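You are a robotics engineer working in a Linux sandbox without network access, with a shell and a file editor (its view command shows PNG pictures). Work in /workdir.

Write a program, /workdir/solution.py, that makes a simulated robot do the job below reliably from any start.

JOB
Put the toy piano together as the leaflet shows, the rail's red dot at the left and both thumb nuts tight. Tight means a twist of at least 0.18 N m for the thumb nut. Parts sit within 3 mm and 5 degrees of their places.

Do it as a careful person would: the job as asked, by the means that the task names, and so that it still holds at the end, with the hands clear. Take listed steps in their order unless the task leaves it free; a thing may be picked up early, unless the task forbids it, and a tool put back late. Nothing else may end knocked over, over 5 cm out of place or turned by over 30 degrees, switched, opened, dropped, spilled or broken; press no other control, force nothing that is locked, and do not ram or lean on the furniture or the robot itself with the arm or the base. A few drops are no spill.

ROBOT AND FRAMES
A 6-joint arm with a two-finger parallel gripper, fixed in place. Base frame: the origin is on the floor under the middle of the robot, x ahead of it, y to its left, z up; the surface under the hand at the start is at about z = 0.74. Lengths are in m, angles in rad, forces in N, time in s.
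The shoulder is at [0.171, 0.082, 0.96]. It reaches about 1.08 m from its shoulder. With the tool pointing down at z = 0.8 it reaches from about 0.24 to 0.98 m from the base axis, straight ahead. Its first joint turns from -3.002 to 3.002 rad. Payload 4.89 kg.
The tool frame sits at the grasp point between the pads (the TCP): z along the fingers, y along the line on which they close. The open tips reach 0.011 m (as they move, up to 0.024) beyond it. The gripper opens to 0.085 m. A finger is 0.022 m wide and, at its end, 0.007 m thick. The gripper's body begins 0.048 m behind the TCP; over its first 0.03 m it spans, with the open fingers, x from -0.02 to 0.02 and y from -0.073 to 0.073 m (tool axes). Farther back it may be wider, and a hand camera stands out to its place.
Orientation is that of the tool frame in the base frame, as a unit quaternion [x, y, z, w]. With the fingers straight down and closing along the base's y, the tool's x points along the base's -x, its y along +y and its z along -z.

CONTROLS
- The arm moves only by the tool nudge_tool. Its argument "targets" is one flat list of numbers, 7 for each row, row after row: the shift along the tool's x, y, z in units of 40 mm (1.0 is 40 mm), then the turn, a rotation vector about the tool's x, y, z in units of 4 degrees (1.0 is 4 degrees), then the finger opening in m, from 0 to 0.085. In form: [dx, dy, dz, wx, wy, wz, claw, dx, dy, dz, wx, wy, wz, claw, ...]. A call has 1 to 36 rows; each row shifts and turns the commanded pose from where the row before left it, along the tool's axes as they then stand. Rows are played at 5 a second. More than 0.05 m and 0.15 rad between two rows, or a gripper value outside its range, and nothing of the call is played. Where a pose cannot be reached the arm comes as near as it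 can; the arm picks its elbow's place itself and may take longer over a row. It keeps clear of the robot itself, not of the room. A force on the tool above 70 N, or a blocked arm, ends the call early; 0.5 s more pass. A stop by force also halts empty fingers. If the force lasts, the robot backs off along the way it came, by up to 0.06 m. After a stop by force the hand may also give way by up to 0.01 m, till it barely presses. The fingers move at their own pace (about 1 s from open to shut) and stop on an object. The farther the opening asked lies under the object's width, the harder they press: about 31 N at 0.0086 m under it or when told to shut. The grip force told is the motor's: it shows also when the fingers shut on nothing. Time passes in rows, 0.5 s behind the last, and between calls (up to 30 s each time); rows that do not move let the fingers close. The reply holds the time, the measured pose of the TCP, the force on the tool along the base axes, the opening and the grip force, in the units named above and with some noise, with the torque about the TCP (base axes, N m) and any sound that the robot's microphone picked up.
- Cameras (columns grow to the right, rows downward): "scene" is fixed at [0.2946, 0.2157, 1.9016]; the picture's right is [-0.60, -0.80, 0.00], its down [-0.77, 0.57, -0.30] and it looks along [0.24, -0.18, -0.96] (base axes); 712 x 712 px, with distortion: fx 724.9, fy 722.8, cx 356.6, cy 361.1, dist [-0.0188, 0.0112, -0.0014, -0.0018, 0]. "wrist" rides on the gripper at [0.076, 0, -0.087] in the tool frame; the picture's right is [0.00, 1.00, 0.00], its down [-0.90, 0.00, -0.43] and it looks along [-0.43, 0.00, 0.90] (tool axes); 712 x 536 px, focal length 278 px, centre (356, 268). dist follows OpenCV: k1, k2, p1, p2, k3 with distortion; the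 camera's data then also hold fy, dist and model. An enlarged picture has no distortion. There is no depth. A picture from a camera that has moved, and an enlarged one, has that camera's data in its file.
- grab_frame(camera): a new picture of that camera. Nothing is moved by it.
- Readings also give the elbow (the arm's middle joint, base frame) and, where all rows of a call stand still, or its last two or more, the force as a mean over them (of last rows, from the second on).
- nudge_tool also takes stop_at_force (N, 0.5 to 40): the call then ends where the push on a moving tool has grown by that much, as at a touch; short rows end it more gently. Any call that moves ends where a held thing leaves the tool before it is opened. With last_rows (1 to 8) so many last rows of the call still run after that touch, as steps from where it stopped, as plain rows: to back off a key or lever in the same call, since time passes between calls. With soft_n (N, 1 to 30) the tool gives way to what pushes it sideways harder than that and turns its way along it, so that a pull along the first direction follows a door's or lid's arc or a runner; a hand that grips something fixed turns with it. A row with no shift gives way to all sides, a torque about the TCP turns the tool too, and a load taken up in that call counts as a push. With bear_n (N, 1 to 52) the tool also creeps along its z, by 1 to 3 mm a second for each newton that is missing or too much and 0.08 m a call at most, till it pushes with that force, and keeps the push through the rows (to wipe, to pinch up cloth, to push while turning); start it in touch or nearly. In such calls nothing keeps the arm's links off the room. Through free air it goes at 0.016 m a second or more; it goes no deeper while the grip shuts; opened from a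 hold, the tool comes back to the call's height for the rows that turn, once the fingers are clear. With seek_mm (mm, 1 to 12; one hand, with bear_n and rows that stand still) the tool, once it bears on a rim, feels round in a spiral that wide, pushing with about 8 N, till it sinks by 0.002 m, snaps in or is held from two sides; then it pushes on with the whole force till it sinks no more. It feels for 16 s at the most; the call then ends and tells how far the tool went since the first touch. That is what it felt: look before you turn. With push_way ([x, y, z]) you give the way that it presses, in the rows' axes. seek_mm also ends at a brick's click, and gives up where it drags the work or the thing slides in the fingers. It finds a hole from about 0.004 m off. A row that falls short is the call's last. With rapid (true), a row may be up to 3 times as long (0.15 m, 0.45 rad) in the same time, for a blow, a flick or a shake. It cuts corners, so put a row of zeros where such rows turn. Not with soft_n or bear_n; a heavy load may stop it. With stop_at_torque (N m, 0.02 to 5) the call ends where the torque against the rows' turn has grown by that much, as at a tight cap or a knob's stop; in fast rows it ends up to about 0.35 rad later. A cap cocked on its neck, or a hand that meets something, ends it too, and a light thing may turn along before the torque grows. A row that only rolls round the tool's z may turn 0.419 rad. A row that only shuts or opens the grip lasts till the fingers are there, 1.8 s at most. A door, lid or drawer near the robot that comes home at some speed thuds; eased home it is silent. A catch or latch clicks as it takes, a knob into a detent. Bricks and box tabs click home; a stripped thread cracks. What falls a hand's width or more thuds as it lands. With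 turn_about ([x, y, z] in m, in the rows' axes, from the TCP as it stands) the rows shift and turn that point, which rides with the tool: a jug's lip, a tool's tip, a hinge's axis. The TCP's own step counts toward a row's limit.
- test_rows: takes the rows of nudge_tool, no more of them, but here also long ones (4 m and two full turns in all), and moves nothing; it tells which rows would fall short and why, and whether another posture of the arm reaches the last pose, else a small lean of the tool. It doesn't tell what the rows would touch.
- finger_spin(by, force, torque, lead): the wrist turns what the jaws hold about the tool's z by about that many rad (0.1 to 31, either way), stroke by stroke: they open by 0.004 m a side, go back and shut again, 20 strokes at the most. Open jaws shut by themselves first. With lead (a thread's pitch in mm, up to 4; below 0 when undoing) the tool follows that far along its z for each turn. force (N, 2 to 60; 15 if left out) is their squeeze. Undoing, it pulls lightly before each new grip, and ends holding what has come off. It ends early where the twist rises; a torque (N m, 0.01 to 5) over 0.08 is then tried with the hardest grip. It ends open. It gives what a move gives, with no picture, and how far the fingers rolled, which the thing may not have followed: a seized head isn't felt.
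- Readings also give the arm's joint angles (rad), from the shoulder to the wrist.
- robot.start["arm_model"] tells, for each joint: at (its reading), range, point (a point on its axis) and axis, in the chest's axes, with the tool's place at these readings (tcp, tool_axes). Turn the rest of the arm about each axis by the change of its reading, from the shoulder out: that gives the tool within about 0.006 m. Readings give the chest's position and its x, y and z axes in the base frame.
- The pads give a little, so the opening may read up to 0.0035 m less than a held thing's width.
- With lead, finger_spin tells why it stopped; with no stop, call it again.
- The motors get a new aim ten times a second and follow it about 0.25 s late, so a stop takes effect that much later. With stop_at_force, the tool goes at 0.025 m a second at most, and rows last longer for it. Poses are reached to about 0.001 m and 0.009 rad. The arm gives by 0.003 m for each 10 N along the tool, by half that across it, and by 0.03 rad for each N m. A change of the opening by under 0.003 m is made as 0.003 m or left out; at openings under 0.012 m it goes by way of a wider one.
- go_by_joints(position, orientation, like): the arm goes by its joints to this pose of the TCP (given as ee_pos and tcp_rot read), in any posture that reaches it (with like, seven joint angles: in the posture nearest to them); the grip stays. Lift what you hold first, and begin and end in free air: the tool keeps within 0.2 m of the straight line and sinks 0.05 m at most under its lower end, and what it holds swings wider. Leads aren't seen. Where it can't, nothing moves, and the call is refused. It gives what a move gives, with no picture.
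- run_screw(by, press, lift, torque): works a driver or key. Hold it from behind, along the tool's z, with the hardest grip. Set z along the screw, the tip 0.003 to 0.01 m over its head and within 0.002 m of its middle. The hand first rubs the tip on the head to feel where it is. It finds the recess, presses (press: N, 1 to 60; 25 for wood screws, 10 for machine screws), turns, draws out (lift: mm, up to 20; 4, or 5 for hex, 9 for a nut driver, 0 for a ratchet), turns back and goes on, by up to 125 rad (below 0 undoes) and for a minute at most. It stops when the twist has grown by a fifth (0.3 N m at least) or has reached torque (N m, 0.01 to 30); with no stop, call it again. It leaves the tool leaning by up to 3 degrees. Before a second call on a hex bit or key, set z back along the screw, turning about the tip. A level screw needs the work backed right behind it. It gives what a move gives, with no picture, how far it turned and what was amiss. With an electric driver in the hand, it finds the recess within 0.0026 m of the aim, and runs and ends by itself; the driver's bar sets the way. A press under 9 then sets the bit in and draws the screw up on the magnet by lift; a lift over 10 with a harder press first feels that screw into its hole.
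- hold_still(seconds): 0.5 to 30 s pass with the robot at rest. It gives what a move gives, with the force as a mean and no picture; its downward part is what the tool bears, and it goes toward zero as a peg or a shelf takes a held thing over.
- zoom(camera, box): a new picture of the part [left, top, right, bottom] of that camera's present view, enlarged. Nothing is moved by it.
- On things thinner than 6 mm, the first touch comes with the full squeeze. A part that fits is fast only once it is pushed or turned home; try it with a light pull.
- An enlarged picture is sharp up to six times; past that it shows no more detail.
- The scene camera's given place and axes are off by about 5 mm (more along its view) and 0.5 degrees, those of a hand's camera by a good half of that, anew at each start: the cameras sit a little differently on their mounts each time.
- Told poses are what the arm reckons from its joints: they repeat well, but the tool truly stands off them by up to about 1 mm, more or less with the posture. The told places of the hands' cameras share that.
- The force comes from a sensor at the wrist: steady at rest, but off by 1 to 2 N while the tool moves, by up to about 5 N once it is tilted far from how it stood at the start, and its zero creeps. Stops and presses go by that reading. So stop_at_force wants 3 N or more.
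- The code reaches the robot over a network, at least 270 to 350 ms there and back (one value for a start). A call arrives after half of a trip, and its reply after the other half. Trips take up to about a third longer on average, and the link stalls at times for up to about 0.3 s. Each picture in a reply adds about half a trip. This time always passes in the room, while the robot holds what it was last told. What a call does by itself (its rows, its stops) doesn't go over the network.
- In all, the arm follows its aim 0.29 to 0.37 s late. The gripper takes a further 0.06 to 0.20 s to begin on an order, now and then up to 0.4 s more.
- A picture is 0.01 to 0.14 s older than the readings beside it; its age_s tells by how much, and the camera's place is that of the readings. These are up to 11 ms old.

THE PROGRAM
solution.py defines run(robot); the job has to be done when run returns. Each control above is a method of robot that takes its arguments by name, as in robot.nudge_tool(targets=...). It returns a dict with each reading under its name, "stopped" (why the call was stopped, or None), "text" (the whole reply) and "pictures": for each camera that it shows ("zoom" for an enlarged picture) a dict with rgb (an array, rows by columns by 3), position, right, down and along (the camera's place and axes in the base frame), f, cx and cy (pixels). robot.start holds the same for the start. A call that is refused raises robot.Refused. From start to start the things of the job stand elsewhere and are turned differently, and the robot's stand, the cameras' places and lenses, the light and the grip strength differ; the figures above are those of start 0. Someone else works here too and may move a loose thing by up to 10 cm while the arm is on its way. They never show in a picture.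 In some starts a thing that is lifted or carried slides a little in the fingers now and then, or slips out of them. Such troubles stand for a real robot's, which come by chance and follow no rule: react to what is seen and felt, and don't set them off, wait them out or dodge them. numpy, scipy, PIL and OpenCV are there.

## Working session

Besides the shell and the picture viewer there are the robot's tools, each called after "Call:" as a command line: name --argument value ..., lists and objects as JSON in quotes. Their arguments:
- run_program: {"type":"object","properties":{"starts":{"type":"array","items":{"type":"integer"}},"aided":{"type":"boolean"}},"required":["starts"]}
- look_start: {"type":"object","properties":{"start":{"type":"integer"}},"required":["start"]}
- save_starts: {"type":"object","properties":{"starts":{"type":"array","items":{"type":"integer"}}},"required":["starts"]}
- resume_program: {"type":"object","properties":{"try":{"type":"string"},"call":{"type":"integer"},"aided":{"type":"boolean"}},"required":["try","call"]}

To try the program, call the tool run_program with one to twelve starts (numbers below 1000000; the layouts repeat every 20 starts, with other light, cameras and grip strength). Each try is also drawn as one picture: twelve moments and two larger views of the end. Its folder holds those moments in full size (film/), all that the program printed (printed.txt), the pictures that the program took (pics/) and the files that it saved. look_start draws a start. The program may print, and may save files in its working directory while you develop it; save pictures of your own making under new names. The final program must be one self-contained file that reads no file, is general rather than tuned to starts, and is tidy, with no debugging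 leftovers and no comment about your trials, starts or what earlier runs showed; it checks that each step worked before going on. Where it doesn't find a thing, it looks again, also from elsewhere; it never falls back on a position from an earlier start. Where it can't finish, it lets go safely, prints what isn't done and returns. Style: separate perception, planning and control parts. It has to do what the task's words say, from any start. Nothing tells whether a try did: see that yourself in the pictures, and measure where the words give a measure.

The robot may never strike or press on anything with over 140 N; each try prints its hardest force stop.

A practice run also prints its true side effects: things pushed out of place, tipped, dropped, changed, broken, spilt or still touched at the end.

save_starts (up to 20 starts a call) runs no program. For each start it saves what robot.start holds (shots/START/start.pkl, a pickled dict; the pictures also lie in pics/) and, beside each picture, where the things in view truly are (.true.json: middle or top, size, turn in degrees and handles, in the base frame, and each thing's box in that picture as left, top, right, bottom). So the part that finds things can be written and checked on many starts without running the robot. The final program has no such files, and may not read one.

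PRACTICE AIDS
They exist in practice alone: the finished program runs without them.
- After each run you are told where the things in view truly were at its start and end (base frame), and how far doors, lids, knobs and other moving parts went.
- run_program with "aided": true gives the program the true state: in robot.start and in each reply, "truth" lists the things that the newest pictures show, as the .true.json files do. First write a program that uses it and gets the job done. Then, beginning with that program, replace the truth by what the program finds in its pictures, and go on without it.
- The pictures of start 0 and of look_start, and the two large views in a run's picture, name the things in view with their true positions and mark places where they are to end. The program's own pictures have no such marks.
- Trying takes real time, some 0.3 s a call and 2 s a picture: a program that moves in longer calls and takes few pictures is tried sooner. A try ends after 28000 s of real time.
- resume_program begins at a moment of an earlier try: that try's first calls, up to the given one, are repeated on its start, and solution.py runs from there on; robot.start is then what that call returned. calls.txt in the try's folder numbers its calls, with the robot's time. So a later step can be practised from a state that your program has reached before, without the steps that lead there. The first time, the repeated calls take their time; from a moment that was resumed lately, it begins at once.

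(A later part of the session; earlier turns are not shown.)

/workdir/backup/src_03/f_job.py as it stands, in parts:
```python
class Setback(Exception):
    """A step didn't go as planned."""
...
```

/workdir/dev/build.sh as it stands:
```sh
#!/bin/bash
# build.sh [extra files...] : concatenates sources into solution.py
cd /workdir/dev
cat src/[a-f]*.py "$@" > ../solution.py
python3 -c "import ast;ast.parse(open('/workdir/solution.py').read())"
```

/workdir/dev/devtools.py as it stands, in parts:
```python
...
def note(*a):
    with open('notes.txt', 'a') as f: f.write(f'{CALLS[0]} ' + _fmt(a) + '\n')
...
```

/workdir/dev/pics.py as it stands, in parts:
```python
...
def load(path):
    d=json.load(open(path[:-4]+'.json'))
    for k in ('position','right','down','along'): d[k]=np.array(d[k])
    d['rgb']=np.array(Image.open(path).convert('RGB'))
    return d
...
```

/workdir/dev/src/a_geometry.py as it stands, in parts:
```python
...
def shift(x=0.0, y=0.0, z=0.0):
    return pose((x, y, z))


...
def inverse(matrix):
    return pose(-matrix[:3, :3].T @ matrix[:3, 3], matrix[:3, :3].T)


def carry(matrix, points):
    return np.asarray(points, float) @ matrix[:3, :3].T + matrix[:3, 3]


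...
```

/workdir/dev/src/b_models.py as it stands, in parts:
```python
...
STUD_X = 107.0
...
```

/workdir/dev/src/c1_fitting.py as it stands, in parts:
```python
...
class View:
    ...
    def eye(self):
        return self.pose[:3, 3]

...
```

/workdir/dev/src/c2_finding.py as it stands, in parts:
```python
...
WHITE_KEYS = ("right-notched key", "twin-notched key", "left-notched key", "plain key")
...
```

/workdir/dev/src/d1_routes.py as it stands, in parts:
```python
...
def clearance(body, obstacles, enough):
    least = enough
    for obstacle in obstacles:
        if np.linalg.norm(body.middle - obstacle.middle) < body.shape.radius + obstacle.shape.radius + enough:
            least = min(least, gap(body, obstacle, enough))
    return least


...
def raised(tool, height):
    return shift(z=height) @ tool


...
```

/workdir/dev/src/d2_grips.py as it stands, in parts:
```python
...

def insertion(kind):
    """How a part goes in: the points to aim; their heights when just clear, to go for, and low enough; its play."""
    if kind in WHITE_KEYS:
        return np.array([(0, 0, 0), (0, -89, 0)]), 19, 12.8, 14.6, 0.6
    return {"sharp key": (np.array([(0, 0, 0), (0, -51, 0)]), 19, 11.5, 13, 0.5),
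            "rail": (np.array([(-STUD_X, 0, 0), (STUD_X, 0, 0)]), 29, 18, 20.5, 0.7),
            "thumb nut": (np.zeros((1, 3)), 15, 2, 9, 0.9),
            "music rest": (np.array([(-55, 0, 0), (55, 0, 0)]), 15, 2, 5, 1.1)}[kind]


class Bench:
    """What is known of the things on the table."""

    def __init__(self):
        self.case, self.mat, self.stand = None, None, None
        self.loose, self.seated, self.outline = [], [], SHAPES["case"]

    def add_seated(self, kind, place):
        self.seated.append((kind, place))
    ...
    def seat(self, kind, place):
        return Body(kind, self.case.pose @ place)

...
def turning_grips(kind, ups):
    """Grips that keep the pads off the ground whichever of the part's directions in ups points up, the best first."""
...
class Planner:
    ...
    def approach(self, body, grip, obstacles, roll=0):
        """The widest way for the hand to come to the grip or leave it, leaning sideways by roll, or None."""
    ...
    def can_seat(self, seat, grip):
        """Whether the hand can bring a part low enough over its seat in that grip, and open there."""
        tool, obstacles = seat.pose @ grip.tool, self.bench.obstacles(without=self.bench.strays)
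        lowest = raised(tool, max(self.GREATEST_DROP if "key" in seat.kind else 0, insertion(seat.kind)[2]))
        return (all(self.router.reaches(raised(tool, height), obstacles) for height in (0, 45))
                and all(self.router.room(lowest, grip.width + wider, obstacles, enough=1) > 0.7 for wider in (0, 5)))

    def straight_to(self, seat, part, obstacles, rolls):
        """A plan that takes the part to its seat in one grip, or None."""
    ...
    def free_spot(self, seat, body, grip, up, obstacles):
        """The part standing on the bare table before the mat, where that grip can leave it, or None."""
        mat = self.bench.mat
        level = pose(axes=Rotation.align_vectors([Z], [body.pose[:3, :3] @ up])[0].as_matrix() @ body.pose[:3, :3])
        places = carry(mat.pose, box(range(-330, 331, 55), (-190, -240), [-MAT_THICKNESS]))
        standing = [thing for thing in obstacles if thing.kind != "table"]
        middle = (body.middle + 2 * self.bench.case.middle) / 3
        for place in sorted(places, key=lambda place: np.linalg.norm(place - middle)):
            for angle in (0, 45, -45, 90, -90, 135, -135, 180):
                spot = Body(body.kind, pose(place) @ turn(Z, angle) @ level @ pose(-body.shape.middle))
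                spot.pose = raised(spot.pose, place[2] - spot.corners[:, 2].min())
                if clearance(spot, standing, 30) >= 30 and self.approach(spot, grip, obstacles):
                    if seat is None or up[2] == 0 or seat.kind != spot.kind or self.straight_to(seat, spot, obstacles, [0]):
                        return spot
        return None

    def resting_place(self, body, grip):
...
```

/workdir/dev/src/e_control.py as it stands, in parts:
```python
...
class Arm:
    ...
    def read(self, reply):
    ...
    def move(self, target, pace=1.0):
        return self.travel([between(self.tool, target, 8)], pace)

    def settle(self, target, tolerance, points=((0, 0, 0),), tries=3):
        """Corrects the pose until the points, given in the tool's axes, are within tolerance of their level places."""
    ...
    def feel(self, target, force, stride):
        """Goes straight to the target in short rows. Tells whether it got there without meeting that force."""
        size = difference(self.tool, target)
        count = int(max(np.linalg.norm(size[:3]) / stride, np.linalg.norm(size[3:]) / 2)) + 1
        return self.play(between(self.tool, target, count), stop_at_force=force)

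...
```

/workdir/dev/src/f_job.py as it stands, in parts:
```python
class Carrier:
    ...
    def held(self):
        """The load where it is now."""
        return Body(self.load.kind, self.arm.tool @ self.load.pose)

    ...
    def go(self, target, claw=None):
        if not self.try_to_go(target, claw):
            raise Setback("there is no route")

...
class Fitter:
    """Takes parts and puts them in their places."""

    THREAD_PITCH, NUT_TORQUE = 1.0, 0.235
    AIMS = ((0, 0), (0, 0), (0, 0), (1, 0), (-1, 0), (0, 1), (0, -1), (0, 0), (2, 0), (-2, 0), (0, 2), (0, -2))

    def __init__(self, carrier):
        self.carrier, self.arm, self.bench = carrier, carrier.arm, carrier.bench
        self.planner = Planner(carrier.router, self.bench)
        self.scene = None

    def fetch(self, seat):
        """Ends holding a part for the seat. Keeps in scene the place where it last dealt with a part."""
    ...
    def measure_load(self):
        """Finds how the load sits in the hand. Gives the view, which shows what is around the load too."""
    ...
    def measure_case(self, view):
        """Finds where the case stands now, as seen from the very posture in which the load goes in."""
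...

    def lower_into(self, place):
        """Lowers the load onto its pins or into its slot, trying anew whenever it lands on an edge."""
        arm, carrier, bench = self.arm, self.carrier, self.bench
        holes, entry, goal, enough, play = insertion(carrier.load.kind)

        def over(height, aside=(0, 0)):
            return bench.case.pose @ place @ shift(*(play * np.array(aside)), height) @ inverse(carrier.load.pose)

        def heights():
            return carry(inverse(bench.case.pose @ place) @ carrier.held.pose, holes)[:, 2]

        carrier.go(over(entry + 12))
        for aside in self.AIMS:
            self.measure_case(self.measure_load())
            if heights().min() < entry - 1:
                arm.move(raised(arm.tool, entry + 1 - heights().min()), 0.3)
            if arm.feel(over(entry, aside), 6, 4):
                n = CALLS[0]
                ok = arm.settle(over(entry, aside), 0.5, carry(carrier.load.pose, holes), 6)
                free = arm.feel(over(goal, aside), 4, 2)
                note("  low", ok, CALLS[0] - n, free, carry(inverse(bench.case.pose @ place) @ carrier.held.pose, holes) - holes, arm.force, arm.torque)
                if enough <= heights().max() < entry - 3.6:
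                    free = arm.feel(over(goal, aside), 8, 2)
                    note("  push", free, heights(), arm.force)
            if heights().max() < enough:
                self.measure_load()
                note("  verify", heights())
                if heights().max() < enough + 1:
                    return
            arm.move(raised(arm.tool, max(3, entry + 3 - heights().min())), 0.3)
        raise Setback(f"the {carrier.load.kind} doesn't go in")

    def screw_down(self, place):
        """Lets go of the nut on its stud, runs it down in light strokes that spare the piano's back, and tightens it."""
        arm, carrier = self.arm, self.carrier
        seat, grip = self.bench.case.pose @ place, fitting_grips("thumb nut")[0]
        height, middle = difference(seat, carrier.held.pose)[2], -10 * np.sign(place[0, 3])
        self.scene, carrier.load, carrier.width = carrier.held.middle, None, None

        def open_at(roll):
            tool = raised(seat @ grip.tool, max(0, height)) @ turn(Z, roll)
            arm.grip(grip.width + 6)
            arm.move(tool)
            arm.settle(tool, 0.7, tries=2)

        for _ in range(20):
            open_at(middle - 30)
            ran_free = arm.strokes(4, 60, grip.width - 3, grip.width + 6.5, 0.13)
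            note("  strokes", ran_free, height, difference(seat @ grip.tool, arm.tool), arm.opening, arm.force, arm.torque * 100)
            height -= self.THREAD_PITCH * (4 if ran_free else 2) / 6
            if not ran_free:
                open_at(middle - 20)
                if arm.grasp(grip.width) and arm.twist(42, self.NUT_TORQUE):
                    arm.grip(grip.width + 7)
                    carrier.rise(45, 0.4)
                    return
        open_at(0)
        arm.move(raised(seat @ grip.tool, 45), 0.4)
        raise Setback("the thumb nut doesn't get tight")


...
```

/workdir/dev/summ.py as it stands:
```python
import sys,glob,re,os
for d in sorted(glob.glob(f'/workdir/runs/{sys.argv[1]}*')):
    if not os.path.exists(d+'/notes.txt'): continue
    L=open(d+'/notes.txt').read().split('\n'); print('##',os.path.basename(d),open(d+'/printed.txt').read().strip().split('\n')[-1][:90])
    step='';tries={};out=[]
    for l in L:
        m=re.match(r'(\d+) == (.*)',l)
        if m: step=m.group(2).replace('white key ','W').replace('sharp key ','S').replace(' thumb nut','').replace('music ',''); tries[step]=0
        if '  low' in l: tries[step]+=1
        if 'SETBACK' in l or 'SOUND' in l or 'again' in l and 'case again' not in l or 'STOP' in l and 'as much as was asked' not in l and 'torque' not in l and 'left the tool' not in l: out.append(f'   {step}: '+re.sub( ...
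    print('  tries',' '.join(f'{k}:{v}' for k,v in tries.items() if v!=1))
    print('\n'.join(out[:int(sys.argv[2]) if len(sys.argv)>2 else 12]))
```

```bash
cd /workdir && python3 - <<'E'
import re
p='dev/src/d2_grips.py'; s=open(p).read()
old=s[s.index('def insertion(kind):'):s.index('class Bench:')]
new='''class Insertion:
    """How a part goes in.

    The points that are aimed; their heights over the seat when just clear, to go for, and low enough to let go;
    the part's play; and how far toward the player it is aimed, to keep a key's tail off the ledge behind it.
    """

    def __init__(self, points, entry, goal, enough, play, shy=0.0):
        self.points, self.entry, self.goal = np.array(points, float), entry, goal
        self.enough, self.play, self.shy = np.array(enough), play, shy


INSERTIONS = {
    **dict.fromkeys(WHITE_KEYS, Insertion([(0, 0, 0), (0, -89, 0)], 19, 12.8, (16.2, 14.6), 0.6, 0.6)),
    "sharp key": Insertion([(0, 0, 0), (0, -51, 0)], 19, 11.5, 13, 0.5, 0.6),
    "rail": Insertion([(-STUD_X, 0, 0), (STUD_X, 0, 0)], 29, 18, 20.5, 0.7),
    "thumb nut": Insertion([(0, 0, 0)], 15, 2, 9, 0.9),
    "music rest": Insertion([(-55, 0, 0), (55, 0, 0)], 15, 2, 5, 1.1),
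}


'''
s=s.replace(old,new).replace('insertion(seat.kind)[2]','INSERTIONS[seat.kind].goal')
s=s.replace('''                if clearance(spot, standing, 30) >= 30 and self.approach(spot, grip, obstacles):
                    if seat is None or up[2] == 0 or seat.kind != spot.kind or self.straight_to(seat, spot, obstacles, [0]):
                        return spot
        return None
''','''                if (clearance(spot, standing, 30) >= 30 and self.approach(spot, grip, obstacles)
                        and self.leads_on(seat, spot, up, obstacles)):
                    return spot
        return None

    def leads_on(self, seat, spot, up, obstacles):
        """Whether a part that stands at the spot could be taken on from there, to its seat or to be turned upright."""
        if seat is None or seat.kind != spot.kind or up[2] < 0:
            return True
        if up[2] > 0:
            return self.straight_to(seat, spot, obstacles, [0]) is not None
        return any(self.approach(spot, grip, obstacles) for grip in turning_grips(spot.kind, np.array([up, Z]))[:8])
''')
open(p,'w').write(s)
p='dev/src/f_job.py'; s=open(p).read()
old=s[s.index('    def lower_into(self, place):'):s.index('    def screw_down')]
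new='''    def lower_into(self, place):
        """Lowers the load onto its pins or into its slot, trying anew whenever it lands on an edge."""
        arm, carrier, bench = self.arm, self.carrier, self.bench
        way = INSERTIONS[carrier.load.kind]

        def over(height, aside=(0, 0)):
            x, y = way.play * np.array(aside)
            return bench.case.pose @ place @ shift(x, y - way.shy, height) @ inverse(carrier.load.pose)

        def heights():
            return carry(inverse(bench.case.pose @ place) @ carrier.held.pose, way.points)[:, 2]

        carrier.go(over(way.entry + 12))
        for attempt, aside in enumerate(self.AIMS):
            self.measure_case(self.measure_load())
            if heights().min() < way.entry - 1:
                arm.move(raised(arm.tool, way.entry + 1 - heights().min()), 0.3)
            if arm.feel(over(way.entry, aside), 6, 4):
                arm.settle(over(way.entry, aside), 0.5, carry(carrier.load.pose, way.points), 6)
                arm.feel(over(way.goal, aside), 4, 2)
                note("  low", carry(inverse(bench.case.pose @ place) @ carrier.held.pose, way.points) - way.points, arm.force, arm.torque)
                if (heights() >= way.enough).any() and heights().max() < way.entry - 3.6:
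                    arm.feel(over(way.goal, aside), 8, 2)
                    note("  push", heights(), arm.force)
            if (heights() < way.enough).all():
                self.measure_load()
                note("  verify", heights())
                if (heights() < way.enough + 1 + 0.3 * attempt).all():
                    return
            arm.move(raised(arm.tool, max(3, way.entry + 3 - heights().min())), 0.3)
        raise Setback(f"the {carrier.load.kind} doesn't go in")

'''
s=s.replace(old,new)
s=s.replace("AIMS = ((0, 0), (0, 0), (0, 0), (1, 0), (-1, 0), (0, 1), (0, -1), (0, 0), (2, 0), (-2, 0), (0, 2), (0, -2))","AIMS = ((0, 0), (0, 0), (0, -1), (-1, 0), (1, 0), (0, 1), (0, 0), (0, -2), (-2, 0), (2, 0), (0, 2), (0, 0))")
open(p,'w').write(s)
E
dev/build.sh devtools.py
```

```text
(no output)
```

Call:
run_program --starts '[240,241,243,244,246,251,254,257]'

```text
start 240: the program ran to its end; ended at 1168 s after 488 calls; force stops 0; side effects: none; picture: runs/024_start240/film.png
truly, at the start (base frame, m): toy piano case middle [0.629, 0.025, 0.819], turned -90.0 degrees; right-notched piano key middle [0.565, -0.194, 0.757], turned -88.0 degrees; twin-notched piano key middle [0.563, 0.19, 0.757], turned -92.0 degrees; left-notched piano key middle [0.562, 0.348, 0.757], turned -88.0 degrees; right-notched piano key middle [0.563, 0.243, 0.757], turned -92.0 degrees; twin-notched piano key middle [0.566, -0.3, 0.757], turned -88.0 degrees; twin-notched piano key middle [0.562, 0.296, 0.757], turned -92.0 degrees; left-notched piano key middle [0.565, -0.141, 0.757], turned -88.0 degrees; plain piano key middle [0.565, -0.246, 0.757], turned -92.0 degrees; sharp piano key middle [0.395, 0.413, 0.754], turned 124.0 degrees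; sharp piano key middle [0.588, 0.41, 0.763], turned 94.0 degrees; sharp piano key middle [0.562, 0.471, 0.763], turned -89.0 degrees; sharp piano key middle [0.389, -0.266, 0.754], turned -145.0 degrees; sharp piano key middle [0.531, -0.4, 0.763], turned -77.0 degrees; key rail middle [0.689, -0.303, 0.756], turned -84.0 degrees; music rest middle [0.678, 0.265, 0.787], turned -90.0 degrees
truly, at the end (base frame, m): toy piano case middle [0.629, 0.025, 0.819], turned -90.0 degrees; right-notched piano key middle [0.594, 0.036, 0.773], turned -90.0 degrees; twin-notched piano key middle [0.593, 0.083, 0.773], turned -90.0 degrees; left-notched piano key middle [0.594, -0.034, 0.773], turned -89.0 degrees; right-notched piano key middle [0.593, 0.107, 0.773], turned -90.0 degrees; twin-notched piano key middle [0.594, -0.011, 0.773], turned -90.0 degrees; twin-notched piano key middle [0.594, 0.013, 0.773], turned -90.0 degrees; left-notched piano key middle [0.593, 0.06, 0.773], turned -90.0 degrees; plain piano key middle [0.594, -0.057, 0.773], turned -90.0 degrees; sharp piano key middle [0.616, -0.022, 0.779], turned -90.0 degrees; sharp piano key middle [0.615, 0.095, 0.779], turned -89.0 degrees; sharp piano key middle [0.615, 0.072, 0.779], turned -90.0 degrees; sharp piano key middle [0.616, 0.025, 0.779], turned -90.0 degrees; sharp piano key middle [0.617, 0.001, 0.779], turned -90.0 degrees; key rail middle [0.641, 0.025, 0.79], turned -89.0 degrees; music rest middle [0.678, 0.265, 0.787], turned -90.0 degrees
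Setback with the twin-notched key: the part slipped out of the fingers
Setback with the twin-notched key: the part slipped out of the fingers
Setback with the thumb nut: the case isn't where it was
Setback with the thumb nut: the piano isn't where it was
Setback with the thumb nut: the piano isn't where it was
Setback with the thumb nut: the piano isn't where it was
Setback with the thumb nut: the piano isn't where it was
Setback with the thumb nut: the piano isn't where it was
Not done: right thumb nut, music rest

start 241: the program ran to its end; ended at 977 s after 513 calls; force stops 0; side effects: none; picture: runs/024_start241/film.png
truly, at the start (base frame, m): toy piano case middle [0.498, -0.526, 0.819], turned -135.0 degrees; right-notched piano key middle [0.299, -0.618, 0.757], turned 63.0 degrees; twin-notched piano key middle [0.569, -0.363, 0.757], turned -137.0 degrees; left-notched piano key middle [0.681, -0.251, 0.757], turned -133.0 degrees; right-notched piano key middle [0.607, -0.325, 0.757], turned -137.0 degrees; twin-notched piano key middle [0.113, -0.564, 0.748], turned -62.0 degrees; twin-notched piano key middle [0.644, -0.288, 0.757], turned -137.0 degrees; left-notched piano key middle [0.344, -0.585, 0.757], turned 45.0 degrees; plain piano key middle [0.261, -0.671, 0.757], turned -137.0 degrees; sharp piano key middle [0.758, -0.199, 0.763], turned -125.0 degrees; sharp piano key middle [0.584, -0.164, 0.754], turned -18.0 degrees; sharp piano key middle [0.659, -0.08, 0.754], turned 148.0 degrees; sharp piano key middle [0.237, -0.734, 0.763], turned -13.0 degrees; sharp piano key middle [0.169, -0.815, 0.763], turned 49.0 degrees; key rail middle [0.333, -0.756, 0.756], turned -135.0 degrees; music rest middle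 [0.703, -0.391, 0.787], turned -135.0 degrees
truly, at the end (base frame, m): toy piano case middle [0.498, -0.526, 0.819], turned -135.0 degrees; right-notched piano key middle [0.482, -0.492, 0.773], turned -135.0 degrees; twin-notched piano key middle [0.515, -0.459, 0.773], turned -135.0 degrees; left-notched piano key middle [0.432, -0.542, 0.773], turned -135.0 degrees; right-notched piano key middle [0.531, -0.443, 0.773], turned -135.0 degrees; twin-notched piano key middle [0.448, -0.526, 0.773], turned -135.0 degrees; twin-notched piano key middle [0.465, -0.51, 0.773], turned -135.0 degrees; left-notched piano key middle [0.498, -0.476, 0.773], turned -135.0 degrees; plain piano key middle [0.415, -0.559, 0.773], turned -135.0 degrees; sharp piano key middle [0.522, -0.484, 0.779], turned -135.0 degrees; sharp piano key middle [0.539, -0.467, 0.779], turned -135.0 degrees; sharp piano key middle [0.355, -0.384, 0.754], turned -135.0 degrees; sharp piano key middle [0.489, -0.517, 0.779], turned -135.0 degrees; sharp piano key middle [0.472, -0.534, 0.779], turned -135.0 degrees; key rail middle [0.333, -0.756, 0.756], turned -135.0 degrees; music rest middle [0.703, -0.391, 0.787], turned -135.0 degrees
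Setback with the sharp key: the case isn't where it was
Setback with the sharp key: the case isn't where it was
Setback with the sharp key: the case isn't where it was
Setback with the sharp key: the case isn't where it was
Setback with the sharp key: the case isn't where it was
Setback with the sharp key: the case isn't where it was
Not done: sharp key 5, rail, left thumb nut, right thumb nut, music rest

start 243: the program ran to its end; ended at 830 s after 374 calls; force stops 3, the hardest at 101 N; side effects: none; picture: runs/024_start243/film.png
truly, at the start (base frame, m): toy piano case middle [0.624, 0.08, 0.819], turned -90.0 degrees; right-notched piano key middle [0.559, -0.138, 0.757], turned -88.0 degrees; twin-notched piano key middle [0.496, 0.238, 0.758], turned -85.0 degrees; left-notched piano key middle [0.559, 0.404, 0.757], turned -88.0 degrees; right-notched piano key middle [0.559, 0.299, 0.757], turned -92.0 degrees; twin-notched piano key middle [0.559, -0.244, 0.757], turned -88.0 degrees; twin-notched piano key middle [0.559, 0.352, 0.757], turned -92.0 degrees; left-notched piano key middle [0.559, -0.085, 0.757], turned -88.0 degrees; plain piano key middle [0.487, -0.342, 0.757], turned -97.0 degrees; sharp piano key middle [0.415, 0.507, 0.754], turned -161.0 degrees; sharp piano key middle [0.642, 0.539, 0.763], turned 44.0 degrees; sharp piano key middle [0.597, 0.469, 0.763], turned 117.0 degrees; sharp piano key middle [0.376, -0.197, 0.754], turned -175.0 degrees; sharp piano key middle [0.582, -0.362, 0.763], turned 164.0 degrees; key rail middle [0.67, -0.2, 0.756], turned -90.0 degrees; music rest middle [0.674, 0.32, 0.787], turned -90.0 degrees
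truly, at the end (base frame, m): toy piano case middle [0.598, 0.157, 0.819], turned -112.0 degrees; right-notched piano key middle [0.57, 0.181, 0.773], turned -112.0 degrees; twin-notched piano key middle [0.588, 0.225, 0.773], turned -112.0 degrees; left-notched piano key middle [0.543, 0.117, 0.773], turned -113.0 degrees; right-notched piano key middle [0.597, 0.247, 0.773], turned -113.0 degrees; twin-notched piano key middle [0.552, 0.138, 0.773], turned -112.0 degrees; twin-notched piano key middle [0.561, 0.16, 0.773], turned -113.0 degrees; left-notched piano key middle [0.579, 0.203, 0.773], turned -112.0 degrees; plain piano key middle [0.534, 0.095, 0.773], turned -113.0 degrees; sharp piano key middle [0.568, 0.119, 0.779], turned -113.0 degrees; sharp piano key middle [0.613, 0.227, 0.779], turned -112.0 degrees; sharp piano key middle [0.577, 0.14, 0.779], turned -112.0 degrees; sharp piano key middle [0.604, 0.205, 0.779], turned -112.0 degrees; sharp piano key middle [0.587, 0.162, 0.779], turned -112.0 degrees; key rail middle [0.419, 0.047, 0.747], turned -97.0 degrees; music rest middle [0.674, 0.322, 0.787], turned -90.0 degrees
Setback with the twin-notched key: the part slipped out of the fingers
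Setback with the rail: stopped on the way: stopped in row 21: the force on the tool passed its limit at 100 N (the readings are from after the stop); the commanded pose is now the measured one
Setback with the rail: stopped on the way: stopped in row 6: the force on the tool passed its limit at 97 N (the readings are from after the stop); the commanded pose is now the measured one
Setback with the rail: stopped on the way: stopped in row 7: the force on the tool passed its limit at 101 N (the readings are from after the stop); the commanded pose is now the measured one
Setback with the rail: the piano isn't where it was
Setback with the rail: the piano isn't where it was
Setback with the rail: the piano isn't where it was
Not done: rail, left thumb nut, right thumb nut, music rest

start 244: the program ran to its end; ended at 1173 s after 611 calls; force stops 0; side effects: none; picture: runs/024_start244/film.png
truly, at the start (base frame, m): toy piano case middle [0.533, -0.491, 0.819], turned -135.0 degrees; right-notched piano key middle [0.333, -0.599, 0.757], turned -133.0 degrees; twin-notched piano key middle [0.604, -0.327, 0.757], turned -137.0 degrees; left-notched piano key middle [0.555, -0.157, 0.748], turned 104.0 degrees; right-notched piano key middle [0.642, -0.29, 0.757], turned -137.0 degrees; twin-notched piano key middle [0.258, -0.674, 0.757], turned -133.0 degrees; twin-notched piano key middle [0.679, -0.252, 0.757], turned -137.0 degrees; left-notched piano key middle [0.37, -0.562, 0.757], turned -133.0 degrees; plain piano key middle [0.296, -0.636, 0.757], turned -137.0 degrees; sharp piano key middle [0.853, -0.189, 0.763], turned 173.0 degrees; sharp piano key middle [0.775, -0.157, 0.763], turned -136.0 degrees; sharp piano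 key middle [0.643, -0.089, 0.754], turned -63.0 degrees; sharp piano key middle [0.177, -0.548, 0.754], turned 107.0 degrees; sharp piano key middle [0.142, -0.685, 0.762], turned 38.0 degrees; key rail middle [0.355, -0.737, 0.756], turned 34.0 degrees; music rest middle [0.738, -0.356, 0.787], turned -135.0 degrees
truly, at the end (base frame, m): toy piano case middle [0.533, -0.491, 0.819], turned -135.0 degrees; right-notched piano key middle [0.517, -0.457, 0.773], turned -135.0 degrees; twin-notched piano key middle [0.484, -0.491, 0.773], turned -135.0 degrees; left-notched piano key middle [0.467, -0.507, 0.773], turned -135.0 degrees; right-notched piano key middle [0.567, -0.407, 0.773], turned -135.0 degrees; twin-notched piano key middle [0.5, -0.474, 0.773], turned -135.0 degrees; twin-notched piano key middle [0.55, -0.424, 0.773], turned -135.0 degrees; left-notched piano key middle [0.534, -0.441, 0.773], turned -135.0 degrees; plain piano key middle [0.451, -0.524, 0.773], turned -135.0 degrees; sharp piano key middle [0.853, -0.189, 0.763], turned 173.0 degrees; sharp piano key middle [0.574, -0.432, 0.779], turned -135.0 degrees; sharp piano key middle [0.558, -0.449, 0.779], turned -135.0 degrees; sharp piano key middle [0.524, -0.482, 0.779], turned -135.0 degrees; sharp piano key middle [0.391, -0.349, 0.754], turned -134.0 degrees; key rail middle [0.355, -0.737, 0.756], turned 34.0 degrees; music rest middle [0.738, -0.356, 0.787], turned -135.0 degrees
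Setback with the twin-notched key: the part slipped out of the fingers
Setback with the twin-notched key: the part slipped out of the fingers
Setback with the sharp key: the part slipped out of the fingers
Setback with the sharp key: the case isn't where it was
Setback with the sharp key: the case isn't where it was
Setback with the sharp key: the case isn't where it was
Setback with the sharp key: the case isn't where it was
Setback with the sharp key: the case isn't where it was
Setback with the sharp key: the case isn't where it was
Not done: sharp key 4, sharp key 5, rail, left thumb nut, right thumb nut, music rest

start 246: the program ran to its end; ended at 790 s after 354 calls; force stops 0; side effects: none; picture: runs/024_start246/film.png
truly, at the start (base frame, m): toy piano case middle [0.427, -0.526, 0.819], turned -135.0 degrees; right-notched piano key middle [0.227, -0.635, 0.757], turned -133.0 degrees; twin-notched piano key middle [0.498, -0.363, 0.757], turned -137.0 degrees; left-notched piano key middle [0.61, -0.251, 0.757], turned -133.0 degrees; right-notched piano key middle [0.536, -0.325, 0.757], turned -137.0 degrees; twin-notched piano key middle [0.152, -0.71, 0.757], turned -133.0 degrees; twin-notched piano key middle [0.573, -0.288, 0.757], turned -137.0 degrees; left-notched piano key middle [0.264, -0.597, 0.757], turned -133.0 degrees; plain piano key middle [0.029, -0.757, 0.757], turned 46.0 degrees; sharp piano key middle [0.642, -0.22, 0.763], turned -134.0 degrees; sharp piano key middle [0.495, -0.151, 0.754], turned -167.0 degrees; sharp piano key middle [0.712, -0.223, 0.763], turned 11.0 degrees; sharp piano key middle [0.008, -0.595, 0.754], turned 3.0 degrees; sharp piano key middle [0.125, -0.606, 0.759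], turned 37.0 degrees; key rail middle [0.262, -0.756, 0.756], turned -135.0 degrees; music rest middle [0.632, -0.391, 0.787], turned -135.0 degrees
truly, at the end (base frame, m): toy piano case middle [0.427, -0.526, 0.819], turned -135.0 degrees; right-notched piano key middle [0.411, -0.493, 0.773], turned -135.0 degrees; twin-notched piano key middle [0.444, -0.459, 0.773], turned -135.0 degrees; left-notched piano key middle [0.361, -0.542, 0.773], turned -135.0 degrees; right-notched piano key middle [0.461, -0.442, 0.773], turned -135.0 degrees; twin-notched piano key middle [0.377, -0.526, 0.773], turned -135.0 degrees; twin-notched piano key middle [0.394, -0.509, 0.773], turned -135.0 degrees; left-notched piano key middle [0.427, -0.476, 0.773], turned -135.0 degrees; plain piano key middle [0.344, -0.559, 0.773], turned -135.0 degrees; sharp piano key middle [0.468, -0.467, 0.779], turned -135.0 degrees; sharp piano key middle [0.452, -0.483, 0.779], turned -135.0 degrees; sharp piano key middle [0.285, -0.383, 0.754], turned -135.0 degrees; sharp piano key middle [0.402, -0.534, 0.779], turned -135.0 degrees; sharp piano key middle [0.418, -0.517, 0.779], turned -135.0 degrees; key rail middle [0.262, -0.756, 0.756], turned -135.0 degrees; music rest middle [0.632, -0.391, 0.787], turned -135.0 degrees
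Setback with the sharp key: the case isn't where it was
Setback with the sharp key: the piano isn't where it was
Setback with the sharp key: the piano isn't where it was
Setback with the sharp key: the piano isn't where it was
Setback with the sharp key: the piano isn't where it was
Setback with the sharp key: the piano isn't where it was
Not done: sharp key 5, rail, left thumb nut, right thumb nut, music rest

start 251: the program ran to its end; ended at 735 s after 351 calls; force stops 0; side effects: none; picture: runs/024_start251/film.png
truly, at the start (base frame, m): toy piano case middle [0.774, -0.07, 0.819], turned -90.0 degrees; right-notched piano key middle [0.709, -0.288, 0.757], turned -88.0 degrees; twin-notched piano key middle [0.709, 0.096, 0.757], turned -92.0 degrees; left-notched piano key middle [0.709, 0.254, 0.757], turned -88.0 degrees; right-notched piano key middle [0.69, 0.14, 0.757], turned -93.0 degrees; twin-notched piano key middle [0.562, -0.356, 0.748], turned 177.0 degrees; twin-notched piano key middle [0.709, 0.202, 0.757], turned -92.0 degrees; left-notched piano key middle [0.709, -0.235, 0.757], turned -88.0 degrees; plain piano key middle [0.709, -0.34, 0.757], turned -92.0 degrees; sharp piano key middle [0.571, 0.241, 0.754], turned 17.0 degrees; sharp piano key middle [0.709, 0.337, 0.763], turned -91.0 degrees; sharp piano key middle [0.709, 0.376, 0.763], turned -89.0 degrees; sharp piano key middle [0.692, -0.412, 0.763], turned 24.0 degrees; sharp piano key middle [0.709, -0.482, 0.763], turned -89.0 degrees; key rail middle [0.82, -0.35, 0.756], turned -90.0 degrees; music rest middle [0.824, 0.17, 0.787], turned -90.0 degrees
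truly, at the end (base frame, m): toy piano case middle [0.774, -0.069, 0.819], turned -90.0 degrees; right-notched piano key middle [0.739, -0.058, 0.773], turned -90.0 degrees; twin-notched piano key middle [0.739, -0.011, 0.773], turned -90.0 degrees; left-notched piano key middle [0.739, -0.128, 0.773], turned -90.0 degrees; right-notched piano key middle [0.739, 0.013, 0.773], turned -90.0 degrees; twin-notched piano key middle [0.739, -0.105, 0.773], turned -90.0 degrees; twin-notched piano key middle [0.739, -0.081, 0.773], turned -90.0 degrees; left-notched piano key middle [0.739, -0.034, 0.773], turned -90.0 degrees; plain piano key middle [0.739, -0.152, 0.773], turned -90.0 degrees; sharp piano key middle [0.761, 0.001, 0.779], turned -90.0 degrees; sharp piano key middle [0.761, -0.023, 0.779], turned -90.0 degrees; sharp piano key middle [0.761, -0.116, 0.779], turned -90.0 degrees; sharp piano key middle [0.761, -0.069, 0.779], turned -90.0 degrees; sharp piano key middle [0.762, -0.093, 0.779], turned -90.0 degrees; key rail middle [0.573, -0.07, 0.747], turned -90.0 degrees; music rest middle [0.824, 0.17, 0.787], turned -90.0 degrees
Setback with the rail: the case isn't where it was
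Setback with the rail: the piano isn't where it was
Setback with the rail: the piano isn't where it was
Setback with the rail: the piano isn't where it was
Setback with the rail: the piano isn't where it was
Setback with the rail: the piano isn't where it was
Not done: rail, left thumb nut, right thumb nut, music rest

start 254: the program ran to its end; ended at 1706 s after 667 calls; force stops 0; side effects: none; picture: runs/024_start254/film.png
truly, at the start (base frame, m): toy piano case middle [0.624, 0.13, 0.819], turned -90.0 degrees; right-notched piano key middle [0.516, -0.088, 0.757], turned 93.0 degrees; twin-notched piano key middle [0.559, 0.296, 0.757], turned -92.0 degrees; left-notched piano key middle [0.559, 0.454, 0.757], turned -88.0 degrees; right-notched piano key middle [0.559, 0.349, 0.757], turned -92.0 degrees; twin-notched piano key middle [0.559, -0.194, 0.757], turned -88.0 degrees; twin-notched piano key middle [0.436, 0.468, 0.748], turned -167.0 degrees; left-notched piano key middle [0.559, -0.035, 0.757], turned -88.0 degrees; plain piano key middle [0.559, -0.14, 0.757], turned -92.0 degrees; sharp piano key middle [0.559, 0.498, 0.763], turned -89.0 degrees; sharp piano key middle [0.559, 0.537, 0.763], turned -91.0 degrees; sharp piano key middle [0.559, 0.576, 0.763], turned -89.0 degrees; sharp piano key middle [0.414, -0.301, 0.754], turned -98.0 degrees; sharp piano key middle [0.431, -0.187, 0.754], turned 131.0 degrees; key rail middle [0.686, -0.246, 0.756], turned -83.0 degrees; music rest middle [0.674, 0.37, 0.787], turned -90.0 degrees
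truly, at the end (base frame, m): toy piano case middle [0.623, 0.13, 0.819], turned -90.0 degrees; right-notched piano key middle [0.588, 0.142, 0.773], turned -90.0 degrees; twin-notched piano key middle [0.588, 0.188, 0.773], turned -90.0 degrees; left-notched piano key middle [0.588, 0.071, 0.773], turned -90.0 degrees; right-notched piano key middle [0.588, 0.212, 0.773], turned -91.0 degrees; twin-notched piano key middle [0.588, 0.118, 0.773], turned -90.0 degrees; twin-notched piano key middle [0.588, 0.095, 0.773], turned -90.0 degrees; left-notched piano key middle [0.588, 0.165, 0.773], turned -90.0 degrees; plain piano key middle [0.588, 0.047, 0.773], turned -90.0 degrees; sharp piano key middle [0.61, 0.2, 0.779], turned -90.0 degrees; sharp piano key middle [0.61, 0.177, 0.779], turned -90.0 degrees; sharp piano key middle [0.61, 0.083, 0.779], turned -90.0 degrees; sharp piano key middle [0.61, 0.106, 0.779], turned -90.0 degrees; sharp piano key middle [0.611, 0.13, 0.779], turned -90.0 degrees; key rail middle [0.635, 0.129, 0.79], turned -90.0 degrees; music rest middle [0.697, 0.13, 0.915], turned -90.0 degrees
Setback with the thumb nut: there is no thumb nut that can be taken
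Setback with the thumb nut: the part slipped out of the fingers
Setback with the thumb nut: the thumb nut isn't where it was
Setback with the thumb nut: there is no thumb nut that can be taken
The piano is put together.

start 257: the program ran to its end; ended at 1064 s after 476 calls; force stops 0; side effects: none; picture: runs/024_start257/film.png
truly, at the start (base frame, m): toy piano case middle [0.463, -0.561, 0.819], turned -135.0 degrees; right-notched piano key middle [0.262, -0.67, 0.757], turned -133.0 degrees; twin-notched piano key middle [0.534, -0.398, 0.757], turned -137.0 degrees; left-notched piano key middle [0.645, -0.286, 0.757], turned -133.0 degrees; right-notched piano key middle [0.571, -0.361, 0.757], turned -137.0 degrees; twin-notched piano key middle [0.187, -0.745, 0.757], turned -133.0 degrees; twin-notched piano key middle [0.609, -0.323, 0.757], turned -137.0 degrees; left-notched piano key middle [0.3, -0.632, 0.757], turned -133.0 degrees; plain piano key middle [0.226, -0.707, 0.757], turned -137.0 degrees; sharp piano key middle [0.677, -0.255, 0.763], turned -134.0 degrees; sharp piano key middle [0.666, -0.184, 0.763], turned -125.0 degrees; sharp piano key middle [0.574, -0.209, 0.754], turned 143.0 degrees; sharp piano key middle [0.169, -0.779, 0.763], turned 49.0 degrees; sharp piano key middle [0.126, -0.807, 0.763], turned -134.0 degrees; key rail middle [0.288, -0.845, 0.756], turned 69.0 degrees; music rest middle [0.668, -0.427, 0.787], turned -135.0 degrees
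truly, at the end (base frame, m): toy piano case middle [0.463, -0.561, 0.819], turned -135.0 degrees; right-notched piano key middle [0.446, -0.528, 0.773], turned -135.0 degrees; twin-notched piano key middle [0.48, -0.494, 0.773], turned -135.0 degrees; left-notched piano key middle [0.396, -0.578, 0.773], turned -135.0 degrees; right-notched piano key middle [0.496, -0.478, 0.773], turned -135.0 degrees; twin-notched piano key middle [0.413, -0.561, 0.773], turned -135.0 degrees; twin-notched piano key middle [0.43, -0.545, 0.773], turned -135.0 degrees; left-notched piano key middle [0.463, -0.512, 0.773], turned -135.0 degrees; plain piano key middle [0.38, -0.594, 0.773], turned -135.0 degrees; sharp piano key middle [0.487, -0.519, 0.779], turned -135.0 degrees; sharp piano key middle [0.421, -0.585, 0.779], turned -135.0 degrees; sharp piano key middle [0.504, -0.502, 0.779], turned -134.0 degrees; sharp piano key middle [0.454, -0.552, 0.779], turned -135.0 degrees; sharp piano key middle [0.437, -0.569, 0.779], turned -135.0 degrees; key rail middle [0.473, -0.571, 0.79], turned -135.0 degrees; music rest middle [0.514, -0.614, 0.915], turned -135.0 degrees
Setback with the sharp key: the part slipped out of the fingers
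The piano is put together.
```

```bash
cd /workdir; ls runs | tail -9; python3 dev/summ.py 024 4; for r in 240 241 244 246 251; do echo "== $r"; grep -E "  case|piano" runs/024_start$r/notes.txt | awk '{print $1,$2,$3,$4}' | grep -v SETBACK | tr '\n' ';' | sed 's/case //g' | cut -c1-900; echo; done
```

```text
023_start237
024_start240
024_start241
024_start243
024_start244
024_start246
024_start251
024_start254
024_start257
## 024_start240 Not done: right thumb nut, music rest
  tries S2:4 S4:2
   W2: 59 SETBACK the part slipped out of the fingers
   W2: 80 SETBACK the part slipped out of the fingers
   S3: 298 check again 0.60 [0.3 -0.2 0.2 0.8 -1.0 -0.1]
   right: 444 SETBACK the case isn't where it was
## 024_start241 Not done: sharp key 5, rail, left thumb nut, right thumb nut, music rest
  tries S1:6 S4:2
   S5: 316 SETBACK the case isn't where it was
   S5: 345 SETBACK the case isn't where it was
   S5: 374 SETBACK the case isn't where it was
   S5: 445 SETBACK the case isn't where it was
## 024_start243 Not done: rail, left thumb nut, right thumb nut, music rest
  tries S4:3 rail:0
   W6: 163 SETBACK the part slipped out of the fingers
   S3: 284 check again 0.60 [-0.8 -0.3 1.2 1.2 2.4 0.3]
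   rail: 340 STOP stopped in row 21: the force on the tool passed its limit at 100 N (the readings are from after the stop); the 
   rail: 340 SETBACK stopped on the way: stopped in row 21: the force on the tool passed its limit at 100 N (the readings are fro
## 024_start244 Not done: sharp key 4, sharp key 5, rail, left thumb nut, right thumb nut, music rest
  tries S4:9
   W2: 65 SETBACK the part slipped out of the fingers
   W2: 86 SETBACK the part slipped out of the fingers
   S1: 268 SETBACK the part slipped out of the fingers
   S3: 352 check again 0.68 [0.4 -0.2 0.5 0.9 -0.1 -0.1]
## 024_start246 Not done: sharp key 5, rail, left thumb nut, right thumb nut, music rest
  tries S5:8
   S5: 310 SETBACK the case isn't where it was
   S5: 324 SETBACK the piano isn't where it was
   S5: 331 SETBACK the piano isn't where it was
   S5: 338 SETBACK the piano isn't where it was
## 024_start251 Not done: rail, left thumb nut, right thumb nut, music rest
  tries rail:0
   rail: 307 SETBACK the case isn't where it was
   rail: 321 SETBACK the piano isn't where it was
   rail: 328 SETBACK the piano isn't where it was
   rail: 335 SETBACK the piano isn't where it was
## 024_start254 The piano is put together.
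  tries S2:2 left:2
   right: 428 SETBACK there is no thumb nut that can be taken
   right: 473 SETBACK the part slipped out of the fingers
   right: 503 SETBACK the thumb nut isn't where it was
   right: 540 SETBACK there is no thumb nut that can be taken
## 024_start257 The piano is put together.
  tries 
   S4: 234 SETBACK the part slipped out of the fingers
== 240
45 0.63 0.09;66 piano 0.75 [0.15;87 piano 0.74 [0.14;102 0.68 0.13;118 0.72 0.16;134 0.71 0.19;153 0.71 0.20;170 0.71 0.18;185 0.68 0.16;201 0.64 0.14;220 0.77 0.13;237 0.74 0.16;247 0.74 0.14;253 0.74 0.14;263 0.77 0.14;278 0.73 0.20;292 piano 0.74 [0.12;307 0.72 0.19;317 0.71 0.17;333 0.64 0.20;353 0.71 0.23;374 0.68 0.05;435 0.46 0.04;444 0.22 0.05;458 piano 0.34 [2.6;458 piano 0.37 [4.1;465 piano 0.35 [2.8;465 piano 0.36 [4.1;472 piano 0.35 [2.5;472 piano 0.36 [4.3;479 piano 0.35 [2.5;479 piano 0.36 [3.9;486 piano 0.35 [2.2;486 piano 0.36 [3.7;

== 241
52 0.70 0.10;67 0.73 0.14;89 0.69 0.18;111 0.66 0.21;131 0.66 0.23;148 0.66 0.23;166 0.63 0.21;186 0.65 0.18;201 0.82 0.17;206 0.83 0.15;210 0.83 0.14;220 0.82 0.16;230 0.83 0.15;235 0.82 0.15;251 0.80 0.20;268 0.69 0.28;285 0.67 0.24;289 0.62 0.20;310 0.60 0.07;316 0.24 0.03;330 piano 0.57 [-0.6;345 0.29 0.03;359 piano 0.58 [-0.41;374 0.29 0.03;388 piano 0.58 [-0.06;445 0.30 0.03;459 piano 0.58 [0.10;474 0.30 0.03;488 piano 0.57 [-0.10;504 0.29 0.03;

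== 244
51 0.71 0.11;72 piano 0.74 [0.04;93 piano 0.74 [-0.03;109 0.77 0.14;130 0.65 0.19;145 0.67 0.21;163 0.67 0.23;212 0.67 0.23;233 0.67 0.21;249 0.72 0.19;275 piano 0.77 [0.36;291 0.80 0.19;313 0.79 0.22;328 0.70 0.29;346 piano 0.74 [0.03;362 0.68 0.26;371 0.63 0.24;377 0.68 0.25;383 0.67 0.25;390 0.71 0.23;395 0.65 0.22;402 0.66 0.22;407 0.64 0.22;418 0.59 0.21;429 0.21 0.23;443 piano 0.58 [-0.1;458 0.21 0.27;472 piano 0.57 [-0.14;487 0.22 0.27;501 piano 0.57 [0.00;542 0.21 0.26;556 piano 0.57 [-0.07;573 0.21 0.26;587 piano 0.57 [0.03;602 0.21 0.27;

== 246
45 0.69 0.11;62 0.65 0.15;77 0.62 0.20;93 0.67 0.21;110 0.71 0.22;128 0.71 0.23;144 0.68 0.20;160 0.69 0.18;181 0.83 0.19;197 0.83 0.23;219 0.70 0.27;237 0.70 0.26;252 0.69 0.22;257 0.68 0.20;262 0.66 0.19;272 0.68 0.20;282 0.69 0.20;292 0.67 0.19;296 0.66 0.19;300 0.54 0.17;310 0.23 0.20;324 piano 0.44 [0.8;324 piano 0.43 [0.9;331 piano 0.42 [0.8;331 piano 0.43 [0.8;338 piano 0.45 [0.7;338 piano 0.43 [0.8;345 piano 0.42 [0.8;345 piano 0.42 [0.8;352 piano 0.45 [0.8;352 piano 0.43 [0.9;

== 251
45 0.67 0.09;61 0.68 0.13;77 0.69 0.16;93 0.69 0.19;111 0.73 0.20;126 0.64 0.19;146 0.63 0.17;167 0.61 0.14;183 0.82 0.13;202 0.75 0.16;220 0.72 0.21;242 0.70 0.20;257 0.68 0.16;286 0.67 0.24;289 0.68 0.24;292 0.67 0.24;295 0.67 0.24;298 0.67 0.20;301 0.57 0.08;304 0.42 0.04;307 0.29 0.05;321 piano 0.36 [0.2;321 piano 0.32 [0.2;328 piano 0.34 [0.4;328 piano 0.34 [-1.4;335 piano 0.35 [0.1;335 piano 0.33 [-1.5;342 piano 0.35 [-0.6;342 piano 0.33 [-1.3;349 piano 0.34 [-0.5;349 piano 0.33 [-1.2;
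```

```bash
cd /workdir && cat > /tmp/t19.py <<'E'
import pickle,glob,os,numpy as np
for r in ('024_start251','024_start243','024_start246','023_start229'):
    out=[]
    for f in sorted(glob.glob(f'/workdir/runs/{r}/shot_*.pkl'),key=lambda f:int(os.path.basename(f)[5:-4]))[::9]:
        s=pickle.load(open(f,'rb')); R=s['case'][1][:3,:3]; L=s['lens'][:3,:3]; O=s['offset'][:3,:3]
        out.append(f"{s['calls']}:{np.abs(R@R.T-np.eye(3)).max():.0e}")
    print(r,' '.join(out),'| offset',f'{np.abs(O@O.T-np.eye(3)).max():.0e}')
E
python3 /tmp/t19.py; sed -n '/== rail/,$p' runs/024_start243/notes.txt | cut -c1-150 | head -14; grep -E "^33[6-9]|^34[0-2]" runs/024_start243/trace.txt | cut -c1-200
```

```text
024_start251 4:2e-16 22:1e-15 40:1e-15 70:2e-14 102:6e-13 134:2e-11 167:8e-11 197:2e-09 235:5e-08 263:1e-06 292:3e-05 321:9e-02 342:9e-02 | offset 6e-16
024_start243 4:2e-16 22:1e-15 40:1e-15 58:1e-15 90:5e-15 121:1e-13 157:3e-12 180:3e-12 209:7e-11 238:2e-09 269:4e-08 288:4e-08 329:3e-05 363:3e-05 | offset 1e-15
024_start246 4:2e-16 22:1e-15 40:1e-15 70:2e-14 101:6e-13 131:1e-11 160:7e-11 192:2e-09 229:5e-08 262:6e-06 322:1e-01 343:1e-01 | offset 6e-16
023_start229 4:2e-16 22:9e-16 40:9e-16 58:9e-16 83:9e-16 121:1e-13 177:5e-08 202:2e-07 220:2e-07 238:2e-07 256:2e-07 274:2e-07 309:3e-05 362:9e-02 383:9e-02 407:9e-02 435:9e-02 459:9e-02 | offset 2e-15
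332 == rail
334 seen rail 0.98 [0.9 -0.3 -0.1 -0.0 -0.2 -0.0] None 18.00
336   still 0.91 [-0.00 -0.06 0.15 -0.03 0.00 0.01]
338 take [-0.24 0.00 -0.29 0.00 -0.20 0.00] 0.10 [-0.3 0.1 -1.6]
340    STOP stopped in row 21: the force on the tool passed its limit at 100 N (the readings are from after the stop); the commanded pose is now the m
340 SETBACK stopped on the way: stopped in row 21: the force on the tool passed its limit at 100 N (the readings are from after the stop); the command
342    STOP stopped in row 6: the force on the tool passed its limit at 97 N (the readings are from after the stop); the commanded pose is now the mea
342 SETBACK stopped on the way: stopped in row 6: the force on the tool passed its limit at 97 N (the readings are from after the stop); the commanded
344    STOP stopped in row 7: the force on the tool passed its limit at 101 N (the readings are from after the stop); the commanded pose is now the me
344 SETBACK stopped on the way: stopped in row 7: the force on the tool passed its limit at 101 N (the readings are from after the stop); the commande
349   down False [0.3 -0.3 -1.5 0.1 -0.1 0.1] [0.0 0.3 -1.7]
352   lies rail 0.59 [2.8 0.5 13.9 180.0 -0.8 0.1]
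358 piano 0.17 [0.22 -0.06 0.00 -0.00 0.00 0.07]
358 piano 0.18 [1.5 0.4 0.0 0.0 -0.0 -0.2]
337 nudge_tool 5 [0.3 -0.3 22.3] [0.19 -0.06 -0.02] 43.80 -> [669.9 -318.7 777.0] 44.20 [-0.9 0.3 -2.2] [0.15 -0.15 -0.11] None{'stop_at_force': 8}
338 nudge_tool 1 [0.00 0.00 0.00] [0.00 0.00 0.00] 16.80 -> [670.0 -318.6 777.0] 25.90 [-0.3 0.1 -1.6] [0.18 -0.11 -0.08] None{}
339 nudge_tool 4 [15.3 0.4 -19.8] [0.01 -0.05 0.07] 16.80 -> [669.5 -318.6 802.6] 25.90 [0.1 1.0 -3.9] [0.10 -0.05 -0.05] None{}
340 nudge_tool 22 [251.2 -34.7 131.9] [0.8 0.2 0.3] 16.80 -> [641.0 -54.3 931.5] 32.60 [-0.3 -2.7 0.9] [-0.21 -0.18 -0.17] stopped in row 21: the force on the tool passed its limit at 100 N (the readi
341 nudge_tool 5 [23.0 0.8 -32.7] [0.00 0.00 0.00] 16.80 -> [641.6 -53.9 970.7] 32.60 [-0.4 0.6 -2.9] [0.11 -0.09 -0.08] None{}
342 nudge_tool 11 [-94.9 -221.8 151.1] [0.8 2.5 0.6] 16.80 -> [589.4 -68.5 948.7] 32.60 [1.2 -3.0 2.1] [-0.2 -0.7 -0.4] stopped in row 6: the force on the tool passed its limit at 97 N (the readings a
```

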